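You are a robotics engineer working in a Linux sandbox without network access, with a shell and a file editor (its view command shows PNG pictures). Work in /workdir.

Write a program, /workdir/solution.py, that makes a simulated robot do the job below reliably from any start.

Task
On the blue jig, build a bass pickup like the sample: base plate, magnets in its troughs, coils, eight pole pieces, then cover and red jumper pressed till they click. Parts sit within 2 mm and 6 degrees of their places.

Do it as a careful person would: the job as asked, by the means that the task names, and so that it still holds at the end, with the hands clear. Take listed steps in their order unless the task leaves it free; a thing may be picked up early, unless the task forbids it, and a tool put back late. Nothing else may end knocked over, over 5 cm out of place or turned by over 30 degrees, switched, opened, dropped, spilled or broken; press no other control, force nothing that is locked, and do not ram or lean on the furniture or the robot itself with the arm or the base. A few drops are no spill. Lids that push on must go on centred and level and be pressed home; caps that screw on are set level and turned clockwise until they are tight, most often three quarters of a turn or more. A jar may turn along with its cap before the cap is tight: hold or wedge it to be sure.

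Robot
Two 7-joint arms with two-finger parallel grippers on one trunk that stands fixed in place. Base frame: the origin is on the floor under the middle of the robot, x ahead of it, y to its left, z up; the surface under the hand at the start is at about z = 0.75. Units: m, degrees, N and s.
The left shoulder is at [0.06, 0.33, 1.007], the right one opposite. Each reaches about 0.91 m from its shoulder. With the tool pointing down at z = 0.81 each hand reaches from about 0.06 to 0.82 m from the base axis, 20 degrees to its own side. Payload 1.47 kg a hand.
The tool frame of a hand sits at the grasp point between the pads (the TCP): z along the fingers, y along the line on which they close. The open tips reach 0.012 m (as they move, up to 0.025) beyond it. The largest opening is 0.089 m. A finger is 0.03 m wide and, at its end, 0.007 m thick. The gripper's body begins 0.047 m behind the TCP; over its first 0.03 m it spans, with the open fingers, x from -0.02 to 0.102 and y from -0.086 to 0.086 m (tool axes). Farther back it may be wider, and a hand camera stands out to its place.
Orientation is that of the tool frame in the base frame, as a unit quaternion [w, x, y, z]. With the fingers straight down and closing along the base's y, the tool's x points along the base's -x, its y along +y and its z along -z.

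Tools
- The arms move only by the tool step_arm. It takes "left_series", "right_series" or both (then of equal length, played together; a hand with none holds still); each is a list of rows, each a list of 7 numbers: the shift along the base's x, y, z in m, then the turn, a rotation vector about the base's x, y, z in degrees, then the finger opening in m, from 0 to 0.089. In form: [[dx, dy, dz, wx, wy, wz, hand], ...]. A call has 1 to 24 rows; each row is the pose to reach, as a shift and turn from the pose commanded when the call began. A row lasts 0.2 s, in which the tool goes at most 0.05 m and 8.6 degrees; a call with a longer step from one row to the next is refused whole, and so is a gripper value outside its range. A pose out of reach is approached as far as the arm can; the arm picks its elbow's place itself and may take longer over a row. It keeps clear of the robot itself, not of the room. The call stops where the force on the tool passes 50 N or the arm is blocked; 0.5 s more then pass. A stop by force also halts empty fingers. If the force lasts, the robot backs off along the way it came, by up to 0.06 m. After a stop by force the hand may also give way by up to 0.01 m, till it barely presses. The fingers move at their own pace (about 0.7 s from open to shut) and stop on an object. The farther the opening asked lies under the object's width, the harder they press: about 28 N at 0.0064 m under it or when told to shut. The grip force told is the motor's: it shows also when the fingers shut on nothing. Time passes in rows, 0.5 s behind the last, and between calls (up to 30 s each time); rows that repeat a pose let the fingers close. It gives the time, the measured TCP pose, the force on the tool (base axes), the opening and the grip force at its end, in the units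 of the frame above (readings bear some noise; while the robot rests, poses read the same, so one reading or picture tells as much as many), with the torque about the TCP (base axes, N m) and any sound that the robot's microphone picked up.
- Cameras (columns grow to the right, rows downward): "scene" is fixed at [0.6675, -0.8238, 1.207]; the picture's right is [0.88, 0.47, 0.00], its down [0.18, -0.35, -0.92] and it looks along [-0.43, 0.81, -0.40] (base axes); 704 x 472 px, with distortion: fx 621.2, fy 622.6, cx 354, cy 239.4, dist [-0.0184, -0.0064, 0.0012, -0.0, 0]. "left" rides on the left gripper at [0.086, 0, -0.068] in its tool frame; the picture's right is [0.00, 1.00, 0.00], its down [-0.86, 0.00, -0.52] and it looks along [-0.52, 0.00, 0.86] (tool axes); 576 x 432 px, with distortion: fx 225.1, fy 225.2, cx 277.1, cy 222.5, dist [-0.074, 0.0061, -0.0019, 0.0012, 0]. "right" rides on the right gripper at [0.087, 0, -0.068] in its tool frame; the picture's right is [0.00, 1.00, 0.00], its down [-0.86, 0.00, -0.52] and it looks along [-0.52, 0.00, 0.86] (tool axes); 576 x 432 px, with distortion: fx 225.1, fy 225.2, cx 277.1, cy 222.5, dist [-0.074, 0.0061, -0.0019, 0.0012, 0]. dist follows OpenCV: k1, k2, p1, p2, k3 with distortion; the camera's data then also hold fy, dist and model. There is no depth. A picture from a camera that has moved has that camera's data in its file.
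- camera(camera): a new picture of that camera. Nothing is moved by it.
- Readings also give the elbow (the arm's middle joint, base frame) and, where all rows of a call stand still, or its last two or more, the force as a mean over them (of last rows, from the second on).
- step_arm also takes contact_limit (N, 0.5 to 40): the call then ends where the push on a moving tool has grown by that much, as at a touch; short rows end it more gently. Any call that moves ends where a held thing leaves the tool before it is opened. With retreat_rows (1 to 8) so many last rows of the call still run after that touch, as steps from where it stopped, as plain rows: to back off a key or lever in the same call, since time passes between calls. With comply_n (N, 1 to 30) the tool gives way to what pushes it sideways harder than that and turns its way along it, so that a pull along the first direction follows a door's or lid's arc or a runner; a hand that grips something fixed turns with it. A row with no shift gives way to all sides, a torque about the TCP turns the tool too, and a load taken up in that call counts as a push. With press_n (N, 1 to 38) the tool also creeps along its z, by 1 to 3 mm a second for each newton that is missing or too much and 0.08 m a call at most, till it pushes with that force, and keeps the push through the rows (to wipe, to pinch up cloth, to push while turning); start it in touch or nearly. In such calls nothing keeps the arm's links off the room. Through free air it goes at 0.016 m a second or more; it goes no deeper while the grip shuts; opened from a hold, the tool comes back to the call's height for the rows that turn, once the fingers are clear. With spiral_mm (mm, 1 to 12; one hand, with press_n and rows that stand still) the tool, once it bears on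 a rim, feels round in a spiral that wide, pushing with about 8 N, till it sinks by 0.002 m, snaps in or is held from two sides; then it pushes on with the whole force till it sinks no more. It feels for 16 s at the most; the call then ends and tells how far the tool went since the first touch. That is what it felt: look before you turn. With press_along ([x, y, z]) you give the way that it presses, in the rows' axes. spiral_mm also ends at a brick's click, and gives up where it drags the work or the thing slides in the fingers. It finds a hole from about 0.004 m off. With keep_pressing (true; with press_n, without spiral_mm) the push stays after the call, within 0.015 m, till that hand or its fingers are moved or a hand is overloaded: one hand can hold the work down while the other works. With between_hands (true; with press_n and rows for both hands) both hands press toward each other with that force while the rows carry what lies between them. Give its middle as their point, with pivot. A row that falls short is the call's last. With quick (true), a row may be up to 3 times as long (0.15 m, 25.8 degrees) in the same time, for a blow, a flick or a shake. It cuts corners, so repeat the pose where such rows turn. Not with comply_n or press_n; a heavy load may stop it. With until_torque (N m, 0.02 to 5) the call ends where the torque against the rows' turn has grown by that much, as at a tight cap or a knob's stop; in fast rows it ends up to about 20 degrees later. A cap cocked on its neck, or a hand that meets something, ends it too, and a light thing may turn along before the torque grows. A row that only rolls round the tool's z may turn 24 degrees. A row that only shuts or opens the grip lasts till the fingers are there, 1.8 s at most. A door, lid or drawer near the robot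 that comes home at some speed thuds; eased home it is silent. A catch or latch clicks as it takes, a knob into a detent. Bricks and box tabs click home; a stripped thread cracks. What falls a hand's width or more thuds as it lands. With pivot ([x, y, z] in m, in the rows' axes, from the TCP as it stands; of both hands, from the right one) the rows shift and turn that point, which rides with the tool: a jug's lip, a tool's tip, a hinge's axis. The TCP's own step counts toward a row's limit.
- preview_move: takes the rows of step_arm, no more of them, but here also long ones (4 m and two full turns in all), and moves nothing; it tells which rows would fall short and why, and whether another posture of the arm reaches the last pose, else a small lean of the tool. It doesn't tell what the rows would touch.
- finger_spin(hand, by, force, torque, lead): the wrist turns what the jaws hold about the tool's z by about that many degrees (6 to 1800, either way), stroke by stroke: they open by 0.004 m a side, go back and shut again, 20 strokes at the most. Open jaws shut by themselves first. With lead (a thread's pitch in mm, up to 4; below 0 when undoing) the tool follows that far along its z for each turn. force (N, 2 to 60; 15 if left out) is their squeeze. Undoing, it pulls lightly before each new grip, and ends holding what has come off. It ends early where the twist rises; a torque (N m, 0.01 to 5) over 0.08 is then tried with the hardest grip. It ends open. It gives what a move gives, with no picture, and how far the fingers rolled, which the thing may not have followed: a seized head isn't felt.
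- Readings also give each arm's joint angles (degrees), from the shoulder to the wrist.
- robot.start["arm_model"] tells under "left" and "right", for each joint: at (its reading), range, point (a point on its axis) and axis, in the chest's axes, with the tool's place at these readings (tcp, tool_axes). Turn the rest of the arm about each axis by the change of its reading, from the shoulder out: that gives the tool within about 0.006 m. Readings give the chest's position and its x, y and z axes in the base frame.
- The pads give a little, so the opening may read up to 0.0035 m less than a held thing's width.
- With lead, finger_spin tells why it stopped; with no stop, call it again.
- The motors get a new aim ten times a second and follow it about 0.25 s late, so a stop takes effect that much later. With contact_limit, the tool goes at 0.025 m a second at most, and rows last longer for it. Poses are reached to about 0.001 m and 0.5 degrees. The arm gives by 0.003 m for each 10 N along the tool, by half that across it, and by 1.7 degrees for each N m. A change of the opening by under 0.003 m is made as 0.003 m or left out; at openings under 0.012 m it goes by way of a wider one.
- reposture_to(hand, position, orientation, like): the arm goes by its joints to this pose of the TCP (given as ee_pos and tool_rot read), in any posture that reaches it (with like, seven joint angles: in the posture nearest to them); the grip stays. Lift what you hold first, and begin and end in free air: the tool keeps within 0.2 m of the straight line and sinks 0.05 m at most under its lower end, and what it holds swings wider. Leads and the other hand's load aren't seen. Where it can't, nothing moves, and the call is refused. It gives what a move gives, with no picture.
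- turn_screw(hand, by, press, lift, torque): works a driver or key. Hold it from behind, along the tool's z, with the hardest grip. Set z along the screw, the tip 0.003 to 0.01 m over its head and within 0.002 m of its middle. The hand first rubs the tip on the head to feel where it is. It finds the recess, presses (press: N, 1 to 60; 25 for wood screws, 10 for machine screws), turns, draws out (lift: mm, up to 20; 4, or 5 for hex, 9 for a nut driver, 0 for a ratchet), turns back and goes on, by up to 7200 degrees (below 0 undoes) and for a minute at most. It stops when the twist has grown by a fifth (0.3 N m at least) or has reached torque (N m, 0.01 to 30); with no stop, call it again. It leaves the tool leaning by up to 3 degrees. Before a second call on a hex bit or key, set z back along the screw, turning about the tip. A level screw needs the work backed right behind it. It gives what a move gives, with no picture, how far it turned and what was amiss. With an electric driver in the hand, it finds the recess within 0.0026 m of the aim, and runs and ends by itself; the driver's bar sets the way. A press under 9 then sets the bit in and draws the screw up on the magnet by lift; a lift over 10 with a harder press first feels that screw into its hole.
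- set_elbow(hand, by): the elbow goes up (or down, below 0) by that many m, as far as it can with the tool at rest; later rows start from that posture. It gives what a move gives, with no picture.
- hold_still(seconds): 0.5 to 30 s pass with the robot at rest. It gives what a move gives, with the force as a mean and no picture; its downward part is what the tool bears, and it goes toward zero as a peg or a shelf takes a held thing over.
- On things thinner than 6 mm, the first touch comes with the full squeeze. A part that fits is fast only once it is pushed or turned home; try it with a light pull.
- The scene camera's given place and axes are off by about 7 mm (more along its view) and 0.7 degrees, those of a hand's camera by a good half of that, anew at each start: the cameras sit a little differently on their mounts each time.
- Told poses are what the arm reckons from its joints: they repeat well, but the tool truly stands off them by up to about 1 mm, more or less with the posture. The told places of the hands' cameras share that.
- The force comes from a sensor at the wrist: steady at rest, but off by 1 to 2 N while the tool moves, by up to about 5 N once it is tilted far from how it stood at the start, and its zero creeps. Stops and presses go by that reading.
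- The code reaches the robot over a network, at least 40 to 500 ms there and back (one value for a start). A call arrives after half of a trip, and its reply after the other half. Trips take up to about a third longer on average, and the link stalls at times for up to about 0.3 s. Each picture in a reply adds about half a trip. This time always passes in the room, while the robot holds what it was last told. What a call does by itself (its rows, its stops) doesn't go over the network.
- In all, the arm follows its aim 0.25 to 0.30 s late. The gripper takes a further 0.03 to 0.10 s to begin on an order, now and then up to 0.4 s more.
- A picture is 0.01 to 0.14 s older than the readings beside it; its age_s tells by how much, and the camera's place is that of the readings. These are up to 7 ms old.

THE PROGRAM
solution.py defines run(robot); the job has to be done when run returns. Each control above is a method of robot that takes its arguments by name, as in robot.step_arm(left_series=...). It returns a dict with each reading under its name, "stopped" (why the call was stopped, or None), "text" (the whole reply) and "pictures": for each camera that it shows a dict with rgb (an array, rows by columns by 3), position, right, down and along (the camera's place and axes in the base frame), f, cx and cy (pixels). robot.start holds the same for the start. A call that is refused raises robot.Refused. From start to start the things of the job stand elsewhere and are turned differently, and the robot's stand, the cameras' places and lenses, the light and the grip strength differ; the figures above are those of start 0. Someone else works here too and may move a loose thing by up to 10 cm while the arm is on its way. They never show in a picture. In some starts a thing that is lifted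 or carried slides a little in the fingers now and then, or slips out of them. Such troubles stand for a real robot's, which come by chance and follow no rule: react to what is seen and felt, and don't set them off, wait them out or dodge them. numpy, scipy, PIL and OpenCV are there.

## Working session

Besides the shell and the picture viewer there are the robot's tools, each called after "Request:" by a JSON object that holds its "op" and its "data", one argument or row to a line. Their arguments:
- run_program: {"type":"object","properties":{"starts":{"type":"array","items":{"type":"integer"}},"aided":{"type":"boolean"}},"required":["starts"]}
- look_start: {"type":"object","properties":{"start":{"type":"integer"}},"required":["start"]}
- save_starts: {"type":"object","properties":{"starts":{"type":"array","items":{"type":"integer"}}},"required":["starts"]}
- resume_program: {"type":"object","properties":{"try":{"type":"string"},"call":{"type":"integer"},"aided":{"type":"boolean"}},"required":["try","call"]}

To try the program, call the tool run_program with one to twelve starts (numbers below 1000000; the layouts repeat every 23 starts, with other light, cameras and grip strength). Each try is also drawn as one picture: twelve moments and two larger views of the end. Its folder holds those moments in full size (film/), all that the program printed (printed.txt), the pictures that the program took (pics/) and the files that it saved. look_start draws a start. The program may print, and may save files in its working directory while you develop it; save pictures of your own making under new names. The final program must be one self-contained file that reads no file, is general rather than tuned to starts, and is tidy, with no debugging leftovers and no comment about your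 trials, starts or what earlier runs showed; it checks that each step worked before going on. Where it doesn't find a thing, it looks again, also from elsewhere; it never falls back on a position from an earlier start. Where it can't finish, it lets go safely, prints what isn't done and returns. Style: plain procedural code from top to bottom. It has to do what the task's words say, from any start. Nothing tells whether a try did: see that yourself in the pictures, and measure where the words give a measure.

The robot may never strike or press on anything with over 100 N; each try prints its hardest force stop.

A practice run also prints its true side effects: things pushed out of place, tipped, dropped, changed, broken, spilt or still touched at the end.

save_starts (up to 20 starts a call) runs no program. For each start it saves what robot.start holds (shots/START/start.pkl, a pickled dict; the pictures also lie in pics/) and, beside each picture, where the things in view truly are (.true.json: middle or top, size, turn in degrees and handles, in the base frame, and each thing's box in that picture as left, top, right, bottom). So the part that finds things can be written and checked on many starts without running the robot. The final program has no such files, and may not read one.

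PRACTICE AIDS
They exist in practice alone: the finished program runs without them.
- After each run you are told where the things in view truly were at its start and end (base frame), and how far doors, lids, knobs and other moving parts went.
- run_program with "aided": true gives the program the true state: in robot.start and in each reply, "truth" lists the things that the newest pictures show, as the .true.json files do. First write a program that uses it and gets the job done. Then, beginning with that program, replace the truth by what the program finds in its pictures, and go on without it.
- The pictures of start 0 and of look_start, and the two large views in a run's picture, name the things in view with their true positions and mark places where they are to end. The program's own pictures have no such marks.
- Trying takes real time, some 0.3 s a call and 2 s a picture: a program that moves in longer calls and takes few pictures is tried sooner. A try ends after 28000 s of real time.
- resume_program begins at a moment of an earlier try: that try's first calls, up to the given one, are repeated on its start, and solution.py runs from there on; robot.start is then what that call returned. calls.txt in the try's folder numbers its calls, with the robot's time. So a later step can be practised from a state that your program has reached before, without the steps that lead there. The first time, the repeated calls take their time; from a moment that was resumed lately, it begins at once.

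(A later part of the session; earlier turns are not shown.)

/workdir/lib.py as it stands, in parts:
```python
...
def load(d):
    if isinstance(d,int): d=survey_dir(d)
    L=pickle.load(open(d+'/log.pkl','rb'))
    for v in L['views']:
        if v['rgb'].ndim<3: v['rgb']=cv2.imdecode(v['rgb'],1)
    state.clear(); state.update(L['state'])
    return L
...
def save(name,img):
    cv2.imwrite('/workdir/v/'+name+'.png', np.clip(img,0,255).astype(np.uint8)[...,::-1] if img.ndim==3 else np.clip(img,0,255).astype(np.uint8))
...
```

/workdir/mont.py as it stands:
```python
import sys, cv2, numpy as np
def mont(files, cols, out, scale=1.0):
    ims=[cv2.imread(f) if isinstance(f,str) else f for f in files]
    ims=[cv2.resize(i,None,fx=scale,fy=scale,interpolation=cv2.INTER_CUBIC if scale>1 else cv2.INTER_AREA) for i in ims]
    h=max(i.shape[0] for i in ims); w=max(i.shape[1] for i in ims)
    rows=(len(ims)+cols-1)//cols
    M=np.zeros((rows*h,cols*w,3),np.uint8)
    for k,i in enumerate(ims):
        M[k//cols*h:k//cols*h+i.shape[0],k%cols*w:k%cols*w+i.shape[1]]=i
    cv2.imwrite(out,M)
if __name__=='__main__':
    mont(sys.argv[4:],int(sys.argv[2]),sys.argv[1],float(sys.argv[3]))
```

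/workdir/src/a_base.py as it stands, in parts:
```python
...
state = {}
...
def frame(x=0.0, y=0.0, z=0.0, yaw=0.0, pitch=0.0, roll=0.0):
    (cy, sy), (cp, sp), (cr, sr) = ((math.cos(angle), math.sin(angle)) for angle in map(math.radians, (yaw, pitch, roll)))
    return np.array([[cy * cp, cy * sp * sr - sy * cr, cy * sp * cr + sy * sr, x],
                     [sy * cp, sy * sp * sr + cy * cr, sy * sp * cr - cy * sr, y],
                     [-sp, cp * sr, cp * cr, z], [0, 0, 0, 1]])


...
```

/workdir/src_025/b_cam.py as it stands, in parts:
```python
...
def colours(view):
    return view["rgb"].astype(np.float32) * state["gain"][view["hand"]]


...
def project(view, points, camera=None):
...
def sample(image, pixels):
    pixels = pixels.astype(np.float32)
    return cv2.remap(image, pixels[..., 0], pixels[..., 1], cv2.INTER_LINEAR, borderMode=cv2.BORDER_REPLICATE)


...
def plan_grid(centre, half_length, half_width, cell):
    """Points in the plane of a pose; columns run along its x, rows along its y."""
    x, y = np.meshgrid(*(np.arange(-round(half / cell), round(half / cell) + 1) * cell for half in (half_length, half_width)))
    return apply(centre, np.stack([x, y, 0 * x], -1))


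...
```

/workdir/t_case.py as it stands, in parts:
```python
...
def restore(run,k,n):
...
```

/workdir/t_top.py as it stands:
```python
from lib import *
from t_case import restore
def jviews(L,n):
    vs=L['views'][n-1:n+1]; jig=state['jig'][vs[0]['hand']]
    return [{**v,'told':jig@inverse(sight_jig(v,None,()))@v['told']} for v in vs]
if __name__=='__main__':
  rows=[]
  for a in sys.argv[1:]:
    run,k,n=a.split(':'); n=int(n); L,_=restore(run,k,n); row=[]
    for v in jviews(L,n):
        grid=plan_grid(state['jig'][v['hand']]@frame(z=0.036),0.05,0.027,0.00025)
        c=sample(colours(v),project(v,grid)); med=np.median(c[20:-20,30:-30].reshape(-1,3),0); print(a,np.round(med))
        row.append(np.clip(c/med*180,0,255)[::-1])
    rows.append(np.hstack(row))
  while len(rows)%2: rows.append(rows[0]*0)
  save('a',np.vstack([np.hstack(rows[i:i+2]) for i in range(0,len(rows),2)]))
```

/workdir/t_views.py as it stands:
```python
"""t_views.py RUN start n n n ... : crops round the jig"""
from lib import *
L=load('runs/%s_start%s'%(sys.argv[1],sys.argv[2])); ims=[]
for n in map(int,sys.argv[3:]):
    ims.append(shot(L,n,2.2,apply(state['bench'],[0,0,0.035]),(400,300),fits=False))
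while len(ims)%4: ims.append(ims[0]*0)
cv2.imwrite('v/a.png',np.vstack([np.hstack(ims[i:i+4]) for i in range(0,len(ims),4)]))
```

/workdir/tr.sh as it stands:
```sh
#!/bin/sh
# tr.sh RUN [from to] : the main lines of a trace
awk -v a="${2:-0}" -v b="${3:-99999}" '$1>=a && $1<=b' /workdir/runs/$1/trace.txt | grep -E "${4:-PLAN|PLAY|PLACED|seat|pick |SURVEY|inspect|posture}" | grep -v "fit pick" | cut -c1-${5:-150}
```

View /workdir/v/a.png

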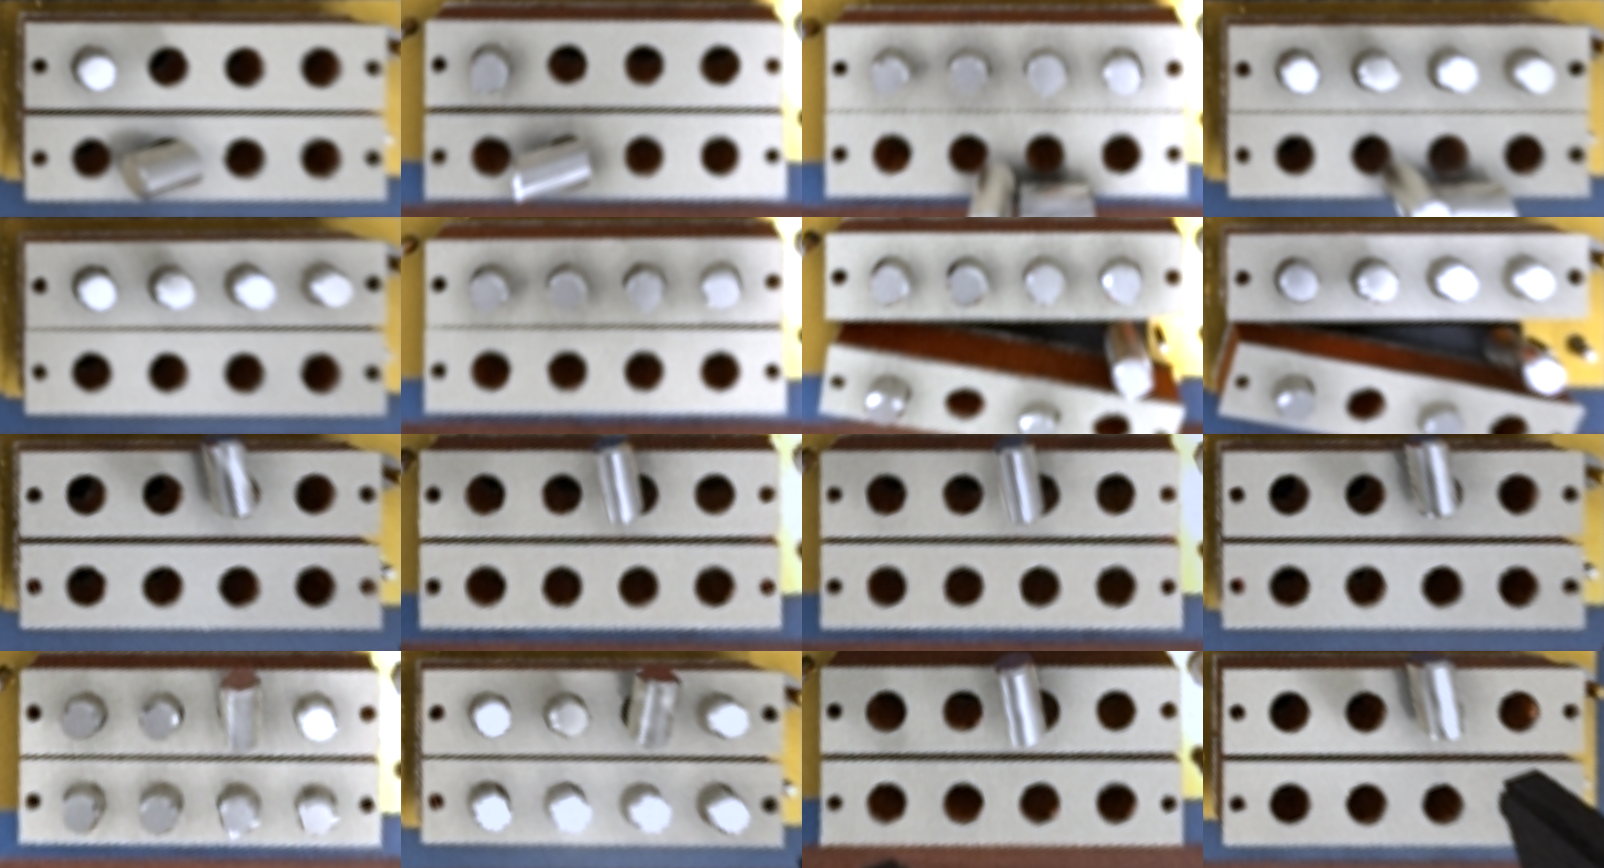

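```bash
cd /workdir && python3 t_views.py 026 90 166 167 174 175 179 180 184 185 186 187 188 190; ./tr.sh 026_start90 1210 1305 "." 150 | grep -v refine | head -50
```

```text
1210 v173 pick True [-0.4 0.0 0.1|0.0 0.1 0.0] gap 9.2 F [-0.1 -0.2 -0.3]
1214 v174   fit line_up 16 [0.6 -0.1 -0.0|0.0 0.0 -0.0] 0.60
1214 v174   fit line_up 16 [0.3 -0.0 -0.1|0.0 0.0 -0.0] 0.40
1214 v174   fit sight_jig 504 [-0.2 -0.0 0.0|-0.0 0.0 0.0] 0.99
1214 v174   fit sight_jig 174 [0.2 -0.9 0.0|0.0 -0.0 -0.0] 0.98
1214 v174   goal z 805.63 [0.0 0.9 -0.0|-0.0 0.0 -0.0]
1216 v174   settle [0.1 0.4 -0.2|0.0 0.2 -0.2]
1217 v174   lower left 10.30 touch z 819.00 F [-0.1  0.   0.4]
1223 v174   wiggle 0.0016 z 810.50 [-1.0 -0.9 10.6|0.1 -0.4 0.3]
1223 v174 seat True
1226 v175   sighted pole piece secure [-28. -11.] True
1226 v175 PLACED pole piece [-0.0 0.0 0.0|0.0 0.0 -0.0]
1226 v175 SNAP 10 call 665
1236 v177 inspect pole piece [ 551. -254.  750.] POLE [549.0 -253.9 750.1|-0.0 -0.0 0.0]
1236 v177 PLAN right direct tilt 0 skew 0  clash 0.0 
1243 v178   lower left 0.27  z 783.70 F [ 0.1 -0.2 -0.1]
1245 v178 pick True [0.3 0.0 -0.3|-0.0 0.2 -0.0] gap 9.2 F [-0.1 -0.2 -0.2]
1251 v179   fit line_up 16 [0.6 -0.1 -0.0|0.0 0.0 -0.0] 0.70
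1251 v179   fit line_up 16 [0.3 -0.0 -0.1|0.0 0.0 -0.0] 0.50
1251 v179   fit sight_jig 504 [-0.5 -0.0 0.1|0.0 -0.0 0.0] 1.00
1251 v179   fit sight_jig 142 [1.0 -0.7 -0.0|0.0 0.0 -0.1] 0.86
1251 v179   goal z 806.09 [0.2 0.7 -0.2|-0.0 0.0 0.1]
1252 v179   settle [-0.2 -0.3 0.1|0.2 0.3 -0.3]
1255 v179   lower left 2.07  z 810.80 F [-1.2 -0.5  3.2]
1255 v179 seat True
1258 v180   sighted pole piece secure [ 10. -11.] True
1258 v180 PLACED pole piece [0.0 0.0 0.0|0.0 0.0 -0.0]
1258 v180 SNAP 11 call 683
1268 v182 inspect pole piece [624. -45. 750.] POLE [620.0 -45.5 749.9|-0.0 0.0 -0.0]
1268 v182 PLAN right direct tilt 0 skew 0  clash 0.0 
1275 v183   lower left 0.14  z 783.40 F [-0.2 -0.1  0.1]
1278 v183 pick True [-0.3 0.0 0.1|0.0 -0.1 0.0] gap 9.2 F [ 0.  -0.1 -0.1]
1282 v184   fit line_up 16 [0.8 -0.1 -0.0|0.0 0.0 -0.0] 0.60
1282 v184   fit line_up 16 [0.3 -0.0 -0.1|0.0 0.0 -0.0] 0.50
1282 v184   fit sight_jig 504 [-1.0 0.2 0.0|-0.0 -0.0 -0.0] 0.95
1282 v184   fit sight_jig 126 [-0.1 -0.0 0.0|-0.0 -0.0 -0.0] 0.10
1282 v184   goal z 805.69 [-1.4 -0.2 -0.1|-0.0 0.0 0.0]
1286 v184   settle [-0.1 -0.5 -2.3|0.5 -0.2 0.0]
1287 v184   lower left 14.90 touch z 823.60 F [-0.2  0.2  1.2]
1292 v184   wiggle 0.0016 z 823.40 [-0.2 0.3 0.1|-0.1 0.1 -0.0]
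1294 v185   fit line_up 16 [-0.2 -0.0 0.0|0.0 -0.0 0.0] 0.70
1294 v185   fit line_up 16 [-0.1 0.0 0.0|-0.0 -0.0 0.0] 0.70
1294 v185   fit sight_jig 504 [-1.2 0.3 0.1|-0.0 0.0 -0.0] 0.96
1294 v185   fit sight_jig 126 [-0.0 -0.2 0.0|0.0 -0.0 -0.1] 0.04
1294 v185   goal z 805.70 [-1.1 0.0 -0.1|-0.0 0.0 0.1]
1297 v185   settle [0.7 -0.1 0.1|0.2 -0.0 -0.0]
1300 v185   lower left 1.70  z 810.40 F [-0.6 -0.6  2.9]
1300 v185 seat True
1303 v186   sighted pole piece secure [ 29. -11.] True
1303 v186 PLACED pole piece [0.0 0.0 0.0|0.0 0.0 -0.0]
```

View /workdir/v/a.png

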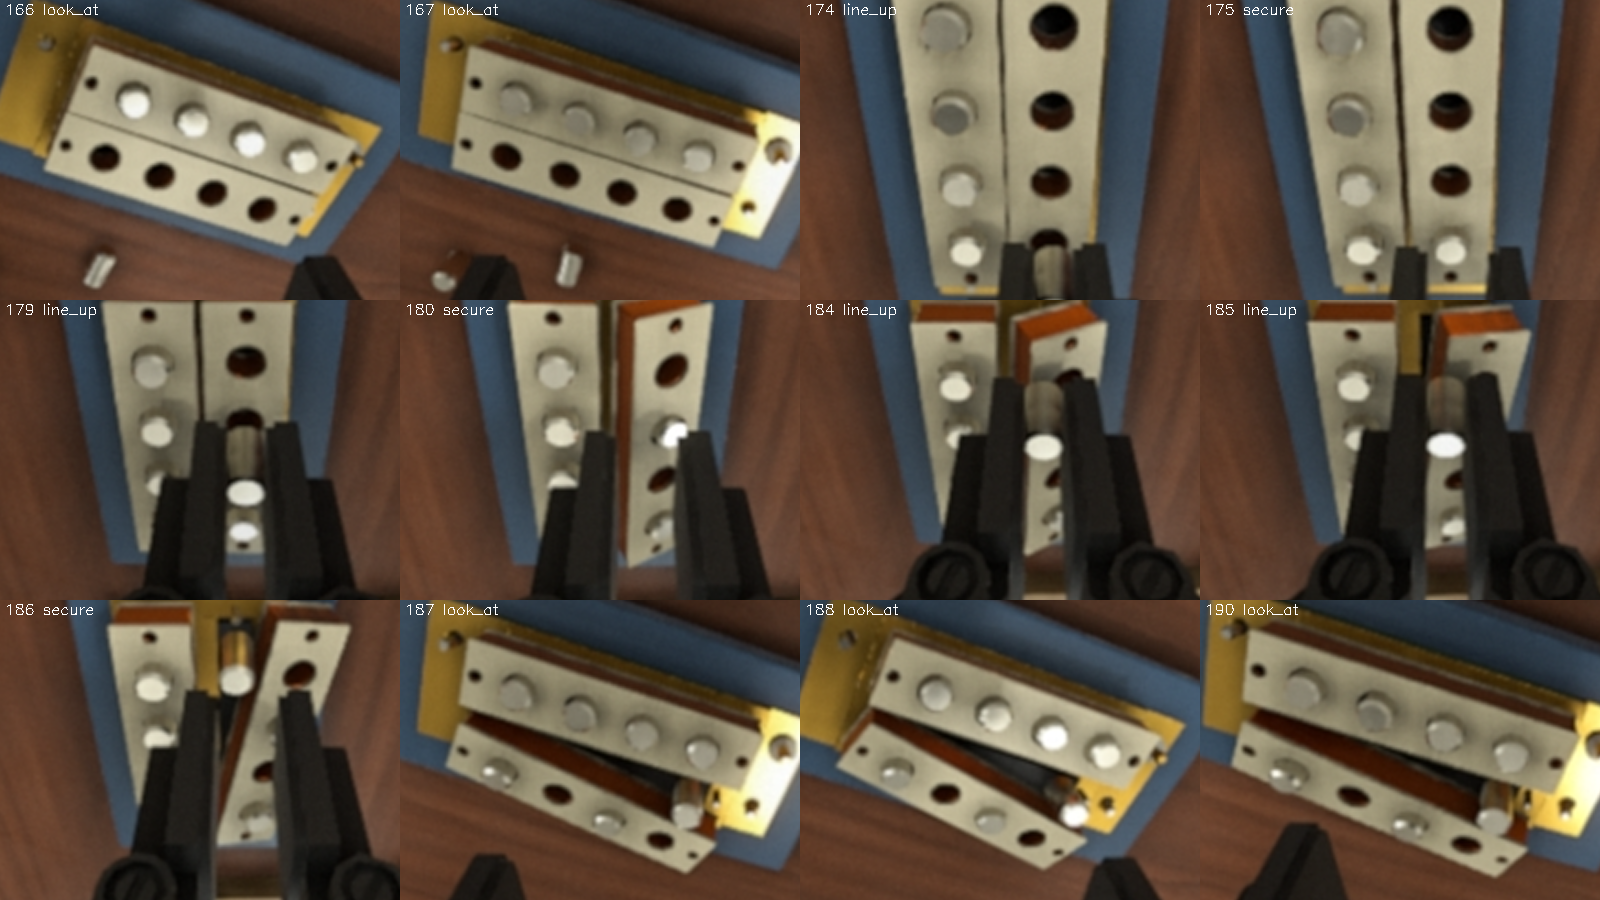

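```bash
cd /workdir && sed -n '676,686p' runs/026_start90/calls.txt | cut -c1-400; python3 - <<'E'
from lib import *
L=load('runs/026_start90')
for n in (174,175,179,180): print(n,L['views'][n]['gap'],[(t['name'],np.round(np.array(t['centre'])*1000,1).tolist(),t.get('yaw'),t.get('tilt')) for t in L['truth'][n] if 'coil' in t['name'] or 'magn' in t['name']])
for j in L['joints']:
    if 1250<j[0]<1260: print(j)
E
```

```text
676 1245.3 s step_arm
677 1250.7 s step_arm
678 1250.8 s camera
679 1252.2 s step_arm
680 1254.8 s step_arm
681 1256.4 s step_arm
682 1258.5 s step_arm
683 1258.6 s camera
684 1265.5 s step_arm
685 1265.7 s camera
686 1267.5 s step_arm
174 0.0092 [('magnet bar', [726.0, -96.0, 770.0], 90.0, 0), ('wound coil', [703.0, -96.0, 779.0], 90.0, 180), ('magnet bar', [703.0, -96.0, 770.0], 90.0, 0), ('wound coil', [725.0, -96.0, 779.0], 90.0, 0)]
175 0.0132 [('magnet bar', [726.0, -96.0, 770.0], 90.0, 0), ('wound coil', [703.0, -96.0, 779.0], 90.0, 180), ('magnet bar', [703.0, -96.0, 770.0], 90.0, 0), ('wound coil', [726.0, -96.0, 779.0], 90.0, 0)]
179 0.0092 [('magnet bar', [726.0, -96.0, 770.0], 90.0, 0), ('wound coil', [703.0, -96.0, 779.0], 90.0, 180), ('magnet bar', [703.0, -96.0, 770.0], 90.0, 0), ('wound coil', [726.0, -96.0, 779.0], 90.0, 0)]
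180 0.0132 [('magnet bar', [726.0, -96.0, 770.0], 90.0, 0), ('wound coil', [700.0, -96.0, 782.0], 89.0, 151), ('magnet bar', [704.0, -96.0, 770.0], 90.0, 0), ('wound coil', [726.0, -96.0, 779.0], 90.0, 0)]
(1250.7, 'right', [16.8, 51.7, 4.4, 63.4, -4.4, 65.1, 111.2], [0.7033, -0.1059, 0.8267])
(1252.2, 'right', [16.8, 51.8, 4.4, 64.1, -4.4, 64.3, 111.3], [0.7028, -0.1061, 0.8215])
(1254.8, 'right', [16.8, 52.7, 4.3, 64.3, -4.4, 63.1, 111.2], [0.703, -0.1057, 0.8108])
(1256.4, 'right', [16.8, 52.4, 4.4, 64.8, -4.3, 62.7, 111.1], [0.7028, -0.1056, 0.8108])
(1258.5, 'right', [16.8, 51.5, 4.3, 62.9, -4.1, 65.9, 110.9], [0.703, -0.1061, 0.831])
```

```bash
cd /workdir && cat > solution.py <<'E'
import numpy as np, cv2
def show(robot, tag, r):
    c = robot.camera(camera="right")
    print(tag, r and (np.round(np.array(r["right_ee_pos"])*1000,1), r["right_finger_gap"], r["right_force"]))
    print("    ", [(t['name'][:5],np.round(np.array(t['centre'])*1000,1).tolist(),t.get('tilt')) for t in c["truth"] if ('coil' in t['name'] or 'pole' in t['name']) and 0.69<t['centre'][0]<0.712])
def run(robot):
    show(robot, "start", robot.start)
    r = robot.step_arm(right_series=[[0,0,0,0,0,0,0.013]]*3); show(robot, "open", r)
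    for k in range(6):
        r = robot.step_arm(right_series=[[0,0,0.002*(1+k//3),0,0,0,0.013]]*2); show(robot, "up", r)
E
```

```text
(no output)
```

Request:
{"op": "resume_program", "data": {
  "try": "026_start90",
  "call": 680,
  "aided": true
}}

```text
start 90: the program ran to its end; ended at 1265 s after 15 calls; force stops 0; side effects: none; picture: runs/027_start90/film.png
truly, at the start (base frame, m): base plate middle [0.7, 0.365, 0.763], turned -127.0 degrees; magnet bar middle [0.656, 0.061, 0.764], turned -90.0 degrees; wound coil middle [0.776, 0.372, 0.756], turned -55.0 degrees; magnet bar middle [0.608, 0.059, 0.764], turned -85.0 degrees; wound coil middle [0.607, 0.237, 0.756], turned -24.0 degrees; pole piece middle [0.792, -0.009, 0.759], turned 41.0 degrees; pole piece middle [0.708, -0.203, 0.759], turned 103.0 degrees; pole piece middle [0.788, -0.059, 0.759], turned 100.0 degrees; pole piece middle [0.59, -0.07, 0.759], turned -75.0 degrees; pole piece middle [0.55, -0.254, 0.759], turned -56.0 degrees; pole piece middle [0.6, -0.418, 0.759], turned 45.0 degrees; pole piece middle [0.598, -0.37, 0.759], turned 122.0 degrees; pole piece middle [0.624, -0.045, 0.759], turned 108.0 degrees; pickup cover middle [0.741, -0.275, 0.759], turned -163.0 degrees; red jumper middle [0.567, -0.182, 0.756], turned 164.0 degrees; parts rest middle [0.666, 0.062, 0.756], turned -87.0 degrees
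truly, at the end (base frame, m): base plate middle [0.714, -0.096, 0.772], turned -90.0 degrees; magnet bar middle [0.726, -0.096, 0.77], turned 90.0 degrees; wound coil middle [0.703, -0.096, 0.779], turned 90.0 degrees; magnet bar middle [0.703, -0.096, 0.77], turned 90.0 degrees; wound coil middle [0.726, -0.096, 0.779], turned 90.0 degrees; pole piece middle [0.726, -0.087, 0.782], turned -55.0 degrees; pole piece middle [0.726, -0.068, 0.782], turned 11.0 degrees; pole piece middle [0.584, -0.112, 0.755], turned 178.0 degrees; pole piece middle [0.725, -0.106, 0.782], turned -169.0 degrees; pole piece middle [0.703, -0.106, 0.782], turned -147.0 degrees; pole piece middle [0.725, -0.125, 0.782], turned -47.0 degrees; pole piece middle [0.703, -0.068, 0.782], turned 57.0 degrees; pole piece middle [0.621, -0.046, 0.759], turned 102.0 degrees; pickup cover middle [0.741, -0.275, 0.759], turned -163.0 degrees; red jumper middle [0.567, -0.182, 0.756], turned 164.0 degrees; blue jig middle [0.715, -0.095, 0.762], turned -90.0 degrees
start (array([ 703.1, -105.5,  810.8]), 0.0092, [-1.2, -0.5, 3.2])
     [('wound', [703.0, -96.0, 779.0], 180), ('pole ', [703.0, -106.0, 786.0], 0), ('pole ', [703.0, -68.0, 782.0], 180)]
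open (array([ 703.2, -105.9,  810.9]), 0.0132, [-0.1, -0.1, 3.6])
     [('wound', [703.0, -96.0, 779.0], 180), ('pole ', [703.0, -106.0, 782.0], 0), ('pole ', [703.0, -68.0, 782.0], 180)]
up (array([ 703.2, -105.9,  811. ]), 0.0132, [0.1, 0.0, 1.5])
     [('wound', [703.0, -96.0, 779.0], 180), ('pole ', [703.0, -106.0, 782.0], 0), ('pole ', [703.0, -68.0, 782.0], 180)]
up (array([ 702.8, -106.2,  812.8]), 0.0132, [-0.2, -0.1, 0.0])
     [('wound', [703.0, -96.0, 779.0], 180), ('pole ', [703.0, -106.0, 782.0], 0), ('pole ', [703.0, -68.0, 782.0], 180)]
up (array([ 702.8, -106.1,  814.8]), 0.0132, [-0.1, -0.1, -0.2])
     [('wound', [703.0, -96.0, 779.0], 180), ('pole ', [703.0, -106.0, 782.0], 0), ('pole ', [703.0, -68.0, 782.0], 180)]
up (array([ 702.8, -106.2,  818.7]), 0.0132, [0.0, -0.2, -0.1])
     [('wound', [703.0, -96.0, 779.0], 180), ('pole ', [703.0, -106.0, 782.0], 0), ('pole ', [703.0, -68.0, 782.0], 180)]
up (array([ 702.6, -106.1,  822.9]), 0.0132, [-0.1, -0.3, -0.3])
     [('wound', [703.0, -96.0, 779.0], 180), ('pole ', [703.0, -106.0, 782.0], 0), ('pole ', [703.0, -68.0, 782.0], 180)]
up (array([ 702.8, -106.3,  826.8]), 0.0132, [-0.2, -0.4, 0.0])
     [('wound', [703.0, -96.0, 779.0], 180), ('pole ', [703.0, -106.0, 782.0], 0), ('pole ', [703.0, -68.0, 782.0], 180)]
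```

```bash
cd /workdir && cat > solution.py <<'E'
import numpy as np, cv2
def show(robot, tag, r):
    c = robot.camera(camera="right")
    print(tag, r and (np.round(np.array(r["right_ee_pos"])*1000,1), r["right_finger_gap"], r["right_force"]))
    print("    ", [(t['name'][:5],np.round(np.array(t['centre'])*1000,1).tolist(),t.get('tilt')) for t in c["truth"] if ('coil' in t['name'] or 'pole' in t['name']) and 0.68<t['centre'][0]<0.712])
def run(robot):
    show(robot, "start", robot.start)
    r = robot.step_arm(right_series=[[0,0,z,0,0,0,0.013] for z in (0.0073,0.0147,0.022,0.022)]); show(robot, "up", r)
E
```

```text
(no output)
```

Request:
{"op": "resume_program", "data": {
  "try": "026_start90",
  "call": 681,
  "aided": true
}}

```text
start 90: the program ran to its end; ended at 1259 s after 3 calls; force stops 0; side effects: none; picture: runs/028_start90/film.png
truly, at the start (base frame, m): base plate middle [0.7, 0.365, 0.763], turned -127.0 degrees; magnet bar middle [0.656, 0.061, 0.764], turned -90.0 degrees; wound coil middle [0.776, 0.372, 0.756], turned -55.0 degrees; magnet bar middle [0.608, 0.059, 0.764], turned -85.0 degrees; wound coil middle [0.607, 0.237, 0.756], turned -24.0 degrees; pole piece middle [0.792, -0.009, 0.759], turned 41.0 degrees; pole piece middle [0.708, -0.203, 0.759], turned 103.0 degrees; pole piece middle [0.788, -0.059, 0.759], turned 100.0 degrees; pole piece middle [0.59, -0.07, 0.759], turned -75.0 degrees; pole piece middle [0.55, -0.254, 0.759], turned -56.0 degrees; pole piece middle [0.6, -0.418, 0.759], turned 45.0 degrees; pole piece middle [0.598, -0.37, 0.759], turned 122.0 degrees; pole piece middle [0.624, -0.045, 0.759], turned 108.0 degrees; pickup cover middle [0.741, -0.275, 0.759], turned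 -163.0 degrees; red jumper middle [0.567, -0.182, 0.756], turned 164.0 degrees; parts rest middle [0.666, 0.062, 0.756], turned -87.0 degrees
truly, at the end (base frame, m): base plate middle [0.715, -0.096, 0.772], turned -90.0 degrees; wound coil middle [0.704, -0.096, 0.779], turned 90.0 degrees; magnet bar middle [0.704, -0.096, 0.77], turned 90.0 degrees; wound coil middle [0.727, -0.096, 0.779], turned 90.0 degrees; pole piece middle [0.727, -0.087, 0.782], turned -55.0 degrees; pole piece middle [0.727, -0.068, 0.782], turned 11.0 degrees; pole piece middle [0.584, -0.112, 0.755], turned 178.0 degrees; pole piece middle [0.727, -0.106, 0.782], turned -169.0 degrees; pole piece middle [0.704, -0.106, 0.782], turned -147.0 degrees; pole piece middle [0.727, -0.125, 0.782], turned -46.0 degrees; pole piece middle [0.704, -0.068, 0.782], turned 56.0 degrees; pole piece middle [0.621, -0.046, 0.759], turned 102.0 degrees; pickup cover middle [0.741, -0.275, 0.759], turned -163.0 degrees; red jumper middle [0.567, -0.182, 0.756], turned 164.0 degrees; blue jig middle [0.715, -0.095, 0.762], turned -90.0 degrees; marker pen middle [0.835, -0.11, 0.759], turned -99.0 degrees
start (array([ 702.9, -105.5,  810.6]), 0.0123, [-1.7, -0.5, 3.5])
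     [('wound', [705.0, -96.0, 779.0], 179), ('pole ', [705.0, -106.0, 782.0], 0), ('pole ', [705.0, -68.0, 782.0], 180)]
up (array([ 703.3, -106.1,  831. ]), 0.0128, [-0.2, -0.2, -0.2])
     [('wound', [704.0, -96.0, 779.0], 180), ('pole ', [704.0, -106.0, 782.0], 0), ('pole ', [704.0, -68.0, 782.0], 180)]
```

```bash
cd /workdir && cat slips.py; for r in 018 020 022 023 024 025 026; do python3 slips.py $r | cut -c1-170; done 2>&1 | head -90
```

```text
"""slips.py RUN: every slip with the plan before it and what was found after"""
import sys,glob,re
for d in sorted(glob.glob('runs/%s_start*'%sys.argv[1]),key=lambda s:int(s.split('start')[1])):
    L=[l.rstrip() for l in open(d+'/trace.txt')]
    for i,l in enumerate(L):
        if 'left the tool' in l or 'OWN DROP' in l:
            plan=[x for x in L[:i] if ' PLAN ' in x][-1]; ins=[x for x in L[:i] if ' inspect ' in x][-1]
            pk=[x for x in L[:i] if re.search(r' pick (True|False)',x)][-1:] or ['0']
            held=int(l.split()[0])-int(pk[0].split()[0]) if pk!=['0'] and L.index(pk[0])>L.index(plan) else 'at pick'
            nxt=[x for x in L[i:] if ' inspect ' in x][:1] or ['']
            print(d.split('start')[1].rjust(3),l.split()[0],ins.split()[3],' '.join(plan.split()[4:7]),'pin'*(' pin' in plan),'after',held,re.search(r'at \[(.*?)\]',l).group(0),'->',nxt[0].split(']',1)[-1])
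  4 188 base fetch tilt 34 pin after 3 at [706.4 332.3 861.4] ->  [789.8 349.6 758.0|-1.5 -7.0 -73.1]
  4 347 magnet direct tilt 0  after at pick at [712.8 297.  791.4] ->  [711.0 300.5 762.4|-0.0 -0.0 42.2]
  4 373 magnet direct tilt 0  after at pick at [711.6 300.4 791.3] ->  [717.4 294.6 762.6|-0.0 0.0 41.5]
  5 192 magnet direct tilt 0  after at pick at [723.3 217.3 791. ] ->  [719.4 223.0 762.2|0.0 -0.0 37.7]
  5 243 magnet direct tilt 0  after 6 at [662.6  70.3 833. ] ->  [648.4 74.7 771.0|0.0 -0.0 34.5]
  5 614 coil direct tilt 0  after 3 at [678.1 128.9 841.5] ->  [704.6 169.8 750.2|0.0 -0.0 126.9]
  9 256 magnet direct tilt 0  after at pick at [569.5 204.8 791.1] ->  [576.1 205.4 762.2|0.0 -0.0 95.3]
 11 170 base direct tilt 0  after 9 at [665.   55.7 800.2] ->  [665.2 54.8 765.4|0.0 -0.0 -89.7]
 11 283 magnet direct tilt 0  after 6 at [629.3  82.2 833.5] ->  [602.8 76.6 750.1|0.0 -0.0 68.3]
 11 430 coil direct tilt 0  after at pick at [533.4 401.2 789.3] ->  [533.6 400.2 750.8|-0.0 -0.0 0.3]
 11 494 coil direct tilt 0  after 3 at [638.3 103.3 841. ] ->  [635.4 153.4 750.5|0.0 -0.0 174.3]
  3 178 base direct tilt 4  after 8 at [648.6 -79.5 803.8] ->  [663.5 -89.9 770.4|5.3 0.8 -135.7]
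  3 585 pole direct tilt 0  after 1 at [548.8 -60.4 828.6] ->  [577.9 -47.2 750.0|-0.0 0.0 -0.0]
  7 153 base fetch tilt 27 pin after 11 at [582.5 -10.6 803.2] ->  [612.3 -42.3 765.4|0.0 -0.0 -65.7]
  8 277 magnet direct tilt 4  after at pick at [663.5  67.7 792.6] ->  [669.2 63.9 762.0|0.0 -0.0 37.0]
 10 174 base fetch tilt 10 pin after 2 at [758.6 332.7 847.9] ->  [785.5 298.3 749.1|-0.0 0.0 -76.5]
 12 243 magnet direct tilt -4  after at pick at [770.2 184.  791.6] ->  [777.1 177.7 762.0|-0.0 -0.0 37.0]
 12 342 magnet direct tilt 0  after 9 at [677.3  38.2 800.4] ->  [694.4 22.1 766.6|0.0 0.0 45.0]
 12 373 magnet direct tilt 4  after at pick at [692.5  19.1 797.8] ->  [693.3 23.6 766.5|0.0 -0.0 45.0]
 12 648 coil direct tilt 0  after 1 at [706.9 136.7 822.6] ->  [706.3 144.9 750.1|-0.0 0.0 157.6]
 13 329 magnet direct tilt -4  after at pick at [729.7 196.2 801.6] ->  [732.5 191.8 762.3|0.0 -0.0 47.2]
 13 357 magnet direct tilt -4  after at pick at [731.9 191.5 792.2] ->  [740.3 185.2 762.6|0.0 -0.0 44.7]
 13 384 magnet direct tilt 4  after at pick at [739.  184.2 789.2] ->  [753.4 171.9 762.2|-0.0 -0.0 46.5]
 13 440 magnet direct tilt -4  after at pick at [750.2 172.8 792.2] ->  [757.7 168.9 762.6|0.0 -0.0 48.2]
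 13 627 magnet direct tilt 4  after at pick at [752.4 171.5 801.8] ->  [759.5 167.5 762.2|0.0 -0.0 47.4]
 14 351 coil fetch tilt 54  after 2 at [854.6 284.8 826.9] ->  [746.4 312.7 750.4|0.0 0.0 52.3]
 18 261 base direct tilt 4  after 1 at [644.2  67.7 821.4] ->  [654.7 96.3 749.8|-0.0 -0.0 163.0]
 18 298 base direct tilt 8  after 2 at [657.1  26.8 823. ] ->  [655.5 55.8 761.3|7.8 18.0 176.2]
 18 360 base direct tilt 4  after at pick at [657.5  82.7 787.2] ->  [661.9 86.8 749.4|0.0 -0.0 175.7]
 18 687 coil direct tilt 4  after 2 at [660.   28.  823.6] ->  [658.2 70.0 750.0|0.0 -0.0 157.2]
 18 997 pole direct tilt 8  after 13 at [ 674.8 -129.8  833.5] ->  [576.8 -226.8 750.0|-0.0 0.0 -0.0]
 19 183 base fetch tilt 0 pin after 2 at [510.   61.2 845.5] ->  [527.7 105.7 750.2|0.0 -0.0 46.3]
 19 493 coil direct tilt 0  after 2 at [743.8 228.9 829.8] ->  [754.9 249.5 750.9|0.0 0.0 -0.3]
 23 258 magnet direct tilt 0  after 4 at [447.9  70.7 821.9] ->  [448.9 90.4 750.7|-0.0 -0.0 10.2]
 23 391 magnet direct tilt 0  after 3 at [413.2  61.7 821.8] ->  [401.8 92.5 759.4|9.5 -8.6 91.4]
 23 477 coil direct tilt 0  after 8 at [481.4 -20.1 822.5] ->  [539.5 35.6 750.3|0.0 0.0 90.8]
 23 562 coil direct tilt 0  after 7 at [454.9 -45.1 823.3] ->  None
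 28 364 coil fetch tilt 48  after 8 at [621.1 172.9 792. ] ->  [632.8 184.8 750.4|0.0 0.0 20.6]
 28 491 coil fetch tilt 34  after 5 at [771.7 279.7 828.9] ->  side [796.8 324.1 751.0|0.0 -0.0 165.8]
 29 190 base fetch tilt 20  after 3 at [729.5 422.3 827.7] ->  [724.4 418.0 761.5|-11.4 -0.8 -118.0]
 29 294 magnet direct tilt 17  after 5 at [693.4  85.6 826. ] ->  [682.2 104.7 749.6|-0.0 -0.0 8.0]
 29 506 coil direct tilt -17  after 4 at [622.9 218.  826. ] ->  [603.3 250.0 749.7|0.0 -0.0 161.2]
 29 630 coil direct tilt -8  after 3 at [708.5 377.4 831.2] ->  [709.5 386.8 750.1|0.0 0.0 108.1]
 34 154 base direct tilt 0  after 6 at [669.4 164.4 820.8] ->  [673.0 200.7 761.2|-0.0 -0.0 -48.8]
 34 224 magnet direct tilt 0  after 3 at [594.1 172.5 822. ] ->  [582.4 190.1 761.7|-0.0 0.0 66.7]
 34 488 magnet direct tilt 0  after 7 at [649.5  60.9 822.4] ->  [607.5 75.5 749.9|-0.0 0.0 97.5]
 34 714 coil direct tilt 0  after 7 at [641.5 142.6 822.4] ->  side [634.3 209.0 752.2|0.8 -3.6 -3.8]
 35 178 base direct tilt 0  after 5 at [642.1 107.9 820.6] ->  [635.6 121.8 758.4|-18.7 -0.2 -0.6]
 35 321 magnet direct tilt 8  after 6 at [697.   22.5 824.1] ->  [709.1 47.5 771.6|-0.0 0.0 39.5]
 35 373 magnet fetch tilt 0  after at pick at [695.5  42.4 799.8] ->  [707.5 51.4 771.3|0.0 -0.0 28.9]
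 35 735 coil fetch tilt 54  after 4 at [886.9 373.7 826.5] ->  [892.4 395.4 750.4|0.0 -0.0 35.0]
 35 869 coil fetch tilt 48  after 4 at [842.2 258.7 827.3] ->  [881.5 272.7 750.5|-0.0 -0.0 130.5]
 35 1197 pole direct tilt 0  after 6 at [655.5 -15.3 828. ] ->  None
 35 1316 pole direct tilt 0  after 10 at [646.8  28.8 828.9] ->  [632.0 69.4 749.8|0.0 0.0 -0.0]
 35 1592 pole direct tilt 0  after 4 at [603.7  42.5 828. ] ->  lying [613.9 46.9 750.1|-0.0 -0.0 17.4]
 36 201 base direct tilt 0  after 1 at [701.8 -47.2 821.1] ->  [702.2 -47.4 765.3|0.0 -0.0 150.3]
 36 325 magnet direct tilt 0  after 3 at [597.2  27.6 822.3] ->  [581.6 37.5 750.1|0.0 -0.0 17.4]
 36 535 magnet fetch tilt 0  after 4 at [693.1 162.1 824.5] ->  [709.1 179.4 762.5|0.0 -0.0 44.7]
 36 716 coil direct tilt 0  after 5 at [663.3 -33.2 822.1] ->  [626.3 -5.3 750.6|0.0 0.0 68.3]
 36 898 coil direct tilt 8  after 4 at [680.2 -19.8 831.7] ->  None
 37 189 base direct tilt 0  after 3 at [646.5  76.1 820.6] ->  [646.9 77.7 766.3|-0.0 -0.0 -59.4]
 37 303 magnet direct tilt 0  after 45 at [648.8  88.6 824.6] ->  None
 38 212 base fetch tilt 27 pin after 5 at [768.2  60.8 849.4] ->  [807.9 114.0 759.6|1.6 8.0 78.1]
 38 498 coil fetch tilt 48  after 8 at [704.3  57.5 827. ] ->  [738.6 78.2 763.2|0.0 -0.0 156.7]
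 38 592 coil direct tilt 0  after 8 at [610.6 -24.5 829.7] ->  [625.9 10.3 769.0|-13.5 -3.3 55.5]
 38 723 pole direct tilt 0  after 6 at [498.6 -98.  828.7] ->  lying [476.2 -95.2 749.9|-0.0 0.0 61.1]
 38 984 pole direct tilt 0  after 4 at [497.9  -6.  828. ] ->  lying [525.9 -37.8 750.2|-0.0 -0.0 149.0]
 38 1342 red raise tilt 55  after 6 at [ 574.2 -164.   828.2] ->  lying [611.9 -181.8 749.9|-0.0 0.0 -171.3]
 39 359 magnet direct tilt 0  after 3 at [660.8  76.6 822.9] ->  [660.6 77.5 750.8|-0.0 0.0 155.1]
 39 1168 cover direct tilt 0  after 5 at [591.6 -81.6 826. ] ->  None
 44 213 base fetch tilt 20  after 7 at [708.4 126.8 828. ] ->  [708.2 161.7 750.0|0.0 0.0 -158.4]
 44 549 coil direct tilt 8  after 5 at [682.8  -2.8 824.7] ->  [667.4 41.5 762.4|0.0 0.0 63.0]
 44 714 coil fetch tilt 10  after 7 at [670.  132.8 827.4] ->  [693.1 167.9 750.6|-0.0 -0.0 148.2]
 44 1075 pole direct tilt 0  after 6 at [ 678.3 -130.1  827.8] ->  lying [646.0 -168.8 750.1|-0.0 -0.0 62.7]
 44 1260 cover direct tilt 0  after 6 at [711.8 -95.7 824.2] ->  None
 45 158 base fetch tilt 41 pin after 7 at [745.5  58.5 849.7] ->  [779.8 123.4 762.1|-0.0 -0.0 96.2]
 45 222 base direct tilt 0  after 3 at [650.3  -4.9 821. ] ->  [650.8 -2.6 773.8|7.9 -19.0 -160.2]
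 45 363 magnet direct tilt 0  after 7 at [645.   17.8 821.7] ->  [625.5 49.3 750.2|0.0 -0.0 42.0]
 45 589 coil fetch tilt 48  after 4 at [774.4 118.6 827.6] ->  [826.5 164.6 750.7|0.0 -0.0 161.8]
 45 698 coil direct tilt 8  after 2 at [781.6 199.6 832.2] ->  side [763.8 183.2 750.6|-0.0 0.0 136.0]
 23 195 base direct tilt 0  after 5 at [418.1 237.4 820.1] ->  PLATE [412.1 272.0 759.8|-10.4 1.4 29.3]
 23 308 magnet direct tilt 0  after 3 at [443.1  91.8 822.1] ->  MAGNET [438.2 113.8 761.9|-0.0 0.0 66.4]
 23 392 magnet direct tilt 0  after 2 at [405.3  82.7 822.5] ->  MAGNET [391.5 110.6 761.9|-0.0 -0.0 92.9]
 23 681 pole direct tilt 0  after 7 at [477.6 -35.9 828.7] ->  POLE [497.0 -39.8 766.0|-0.0 0.0 -0.0]
 23 1048 pole direct tilt 0  after 8 at [452.1 -55.7 827.3] ->  POLE [538.1 -91.5 750.1|-0.0 0.0 0.0]
 23 1142 cover direct tilt 0  after 5 at [462.9 -49.1 822.7] ->  COVER [437.1 -45.8 770.0|-15.2 -16.1 84.3]
 23 1594 cover direct tilt 0  after 42 at [352.5 -29.2 791.7] ->  COVER [356.1 -26.0 749.7|-0.0 0.0 87.2]
 26 157 base fetch tilt 34  after 9 at [666.  -83.4 828.9] ->  PLATE [687.2 -62.4 771.0|-4.6 -14.1 147.6]
 26 244 magnet fetch tilt 0  after 6 at [582.8  11.9 788. ] ->  MAGNET [583.9 13.0 750.5|-0.0 0.0 14.5]
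 26 524 coil fetch tilt 27  after 4 at [757.4 112.2 829.1] ->  COIL [781.6 131.2 758.1|11.2 11.5 167.5]
```

```bash
cd /workdir && cat > t_odd.py <<'E'
from t_top import *
rows=[]
for a in sys.argv[1:]:
    run,k,n=a.split(':'); n=int(n); L,_=restore(run,k,n); row=[]
    for v in jviews(L,n):
        grid=plan_grid(state['jig'][v['hand']]@frame(z=0.036),0.05,0.027,0.00025)
        logs=np.log(cv2.GaussianBlur(colours(v),(0,0),0.7)+8)
        c=sample(logs,project(v,grid)); d=c-np.median(c[20:-20,30:-30].reshape(-1,3),0)
        b=d.mean(-1); h=d[...,2]-d[...,0]
        row.append(np.clip(np.dstack([-b*600,h*2000,b*1200]),0,255)[::-1])
    rows.append(np.hstack(row))
while len(rows)%2: rows.append(rows[0]*0)
save('a',np.vstack([np.hstack(rows[i:i+2]) for i in range(0,len(rows),2)]))
E
python3 t_odd.py 026:90:124 026:90:162 026:90:167 026:90:188 026:81:116 026:81:122 026:81:241 026:81:119
```

```text
(no output)
```

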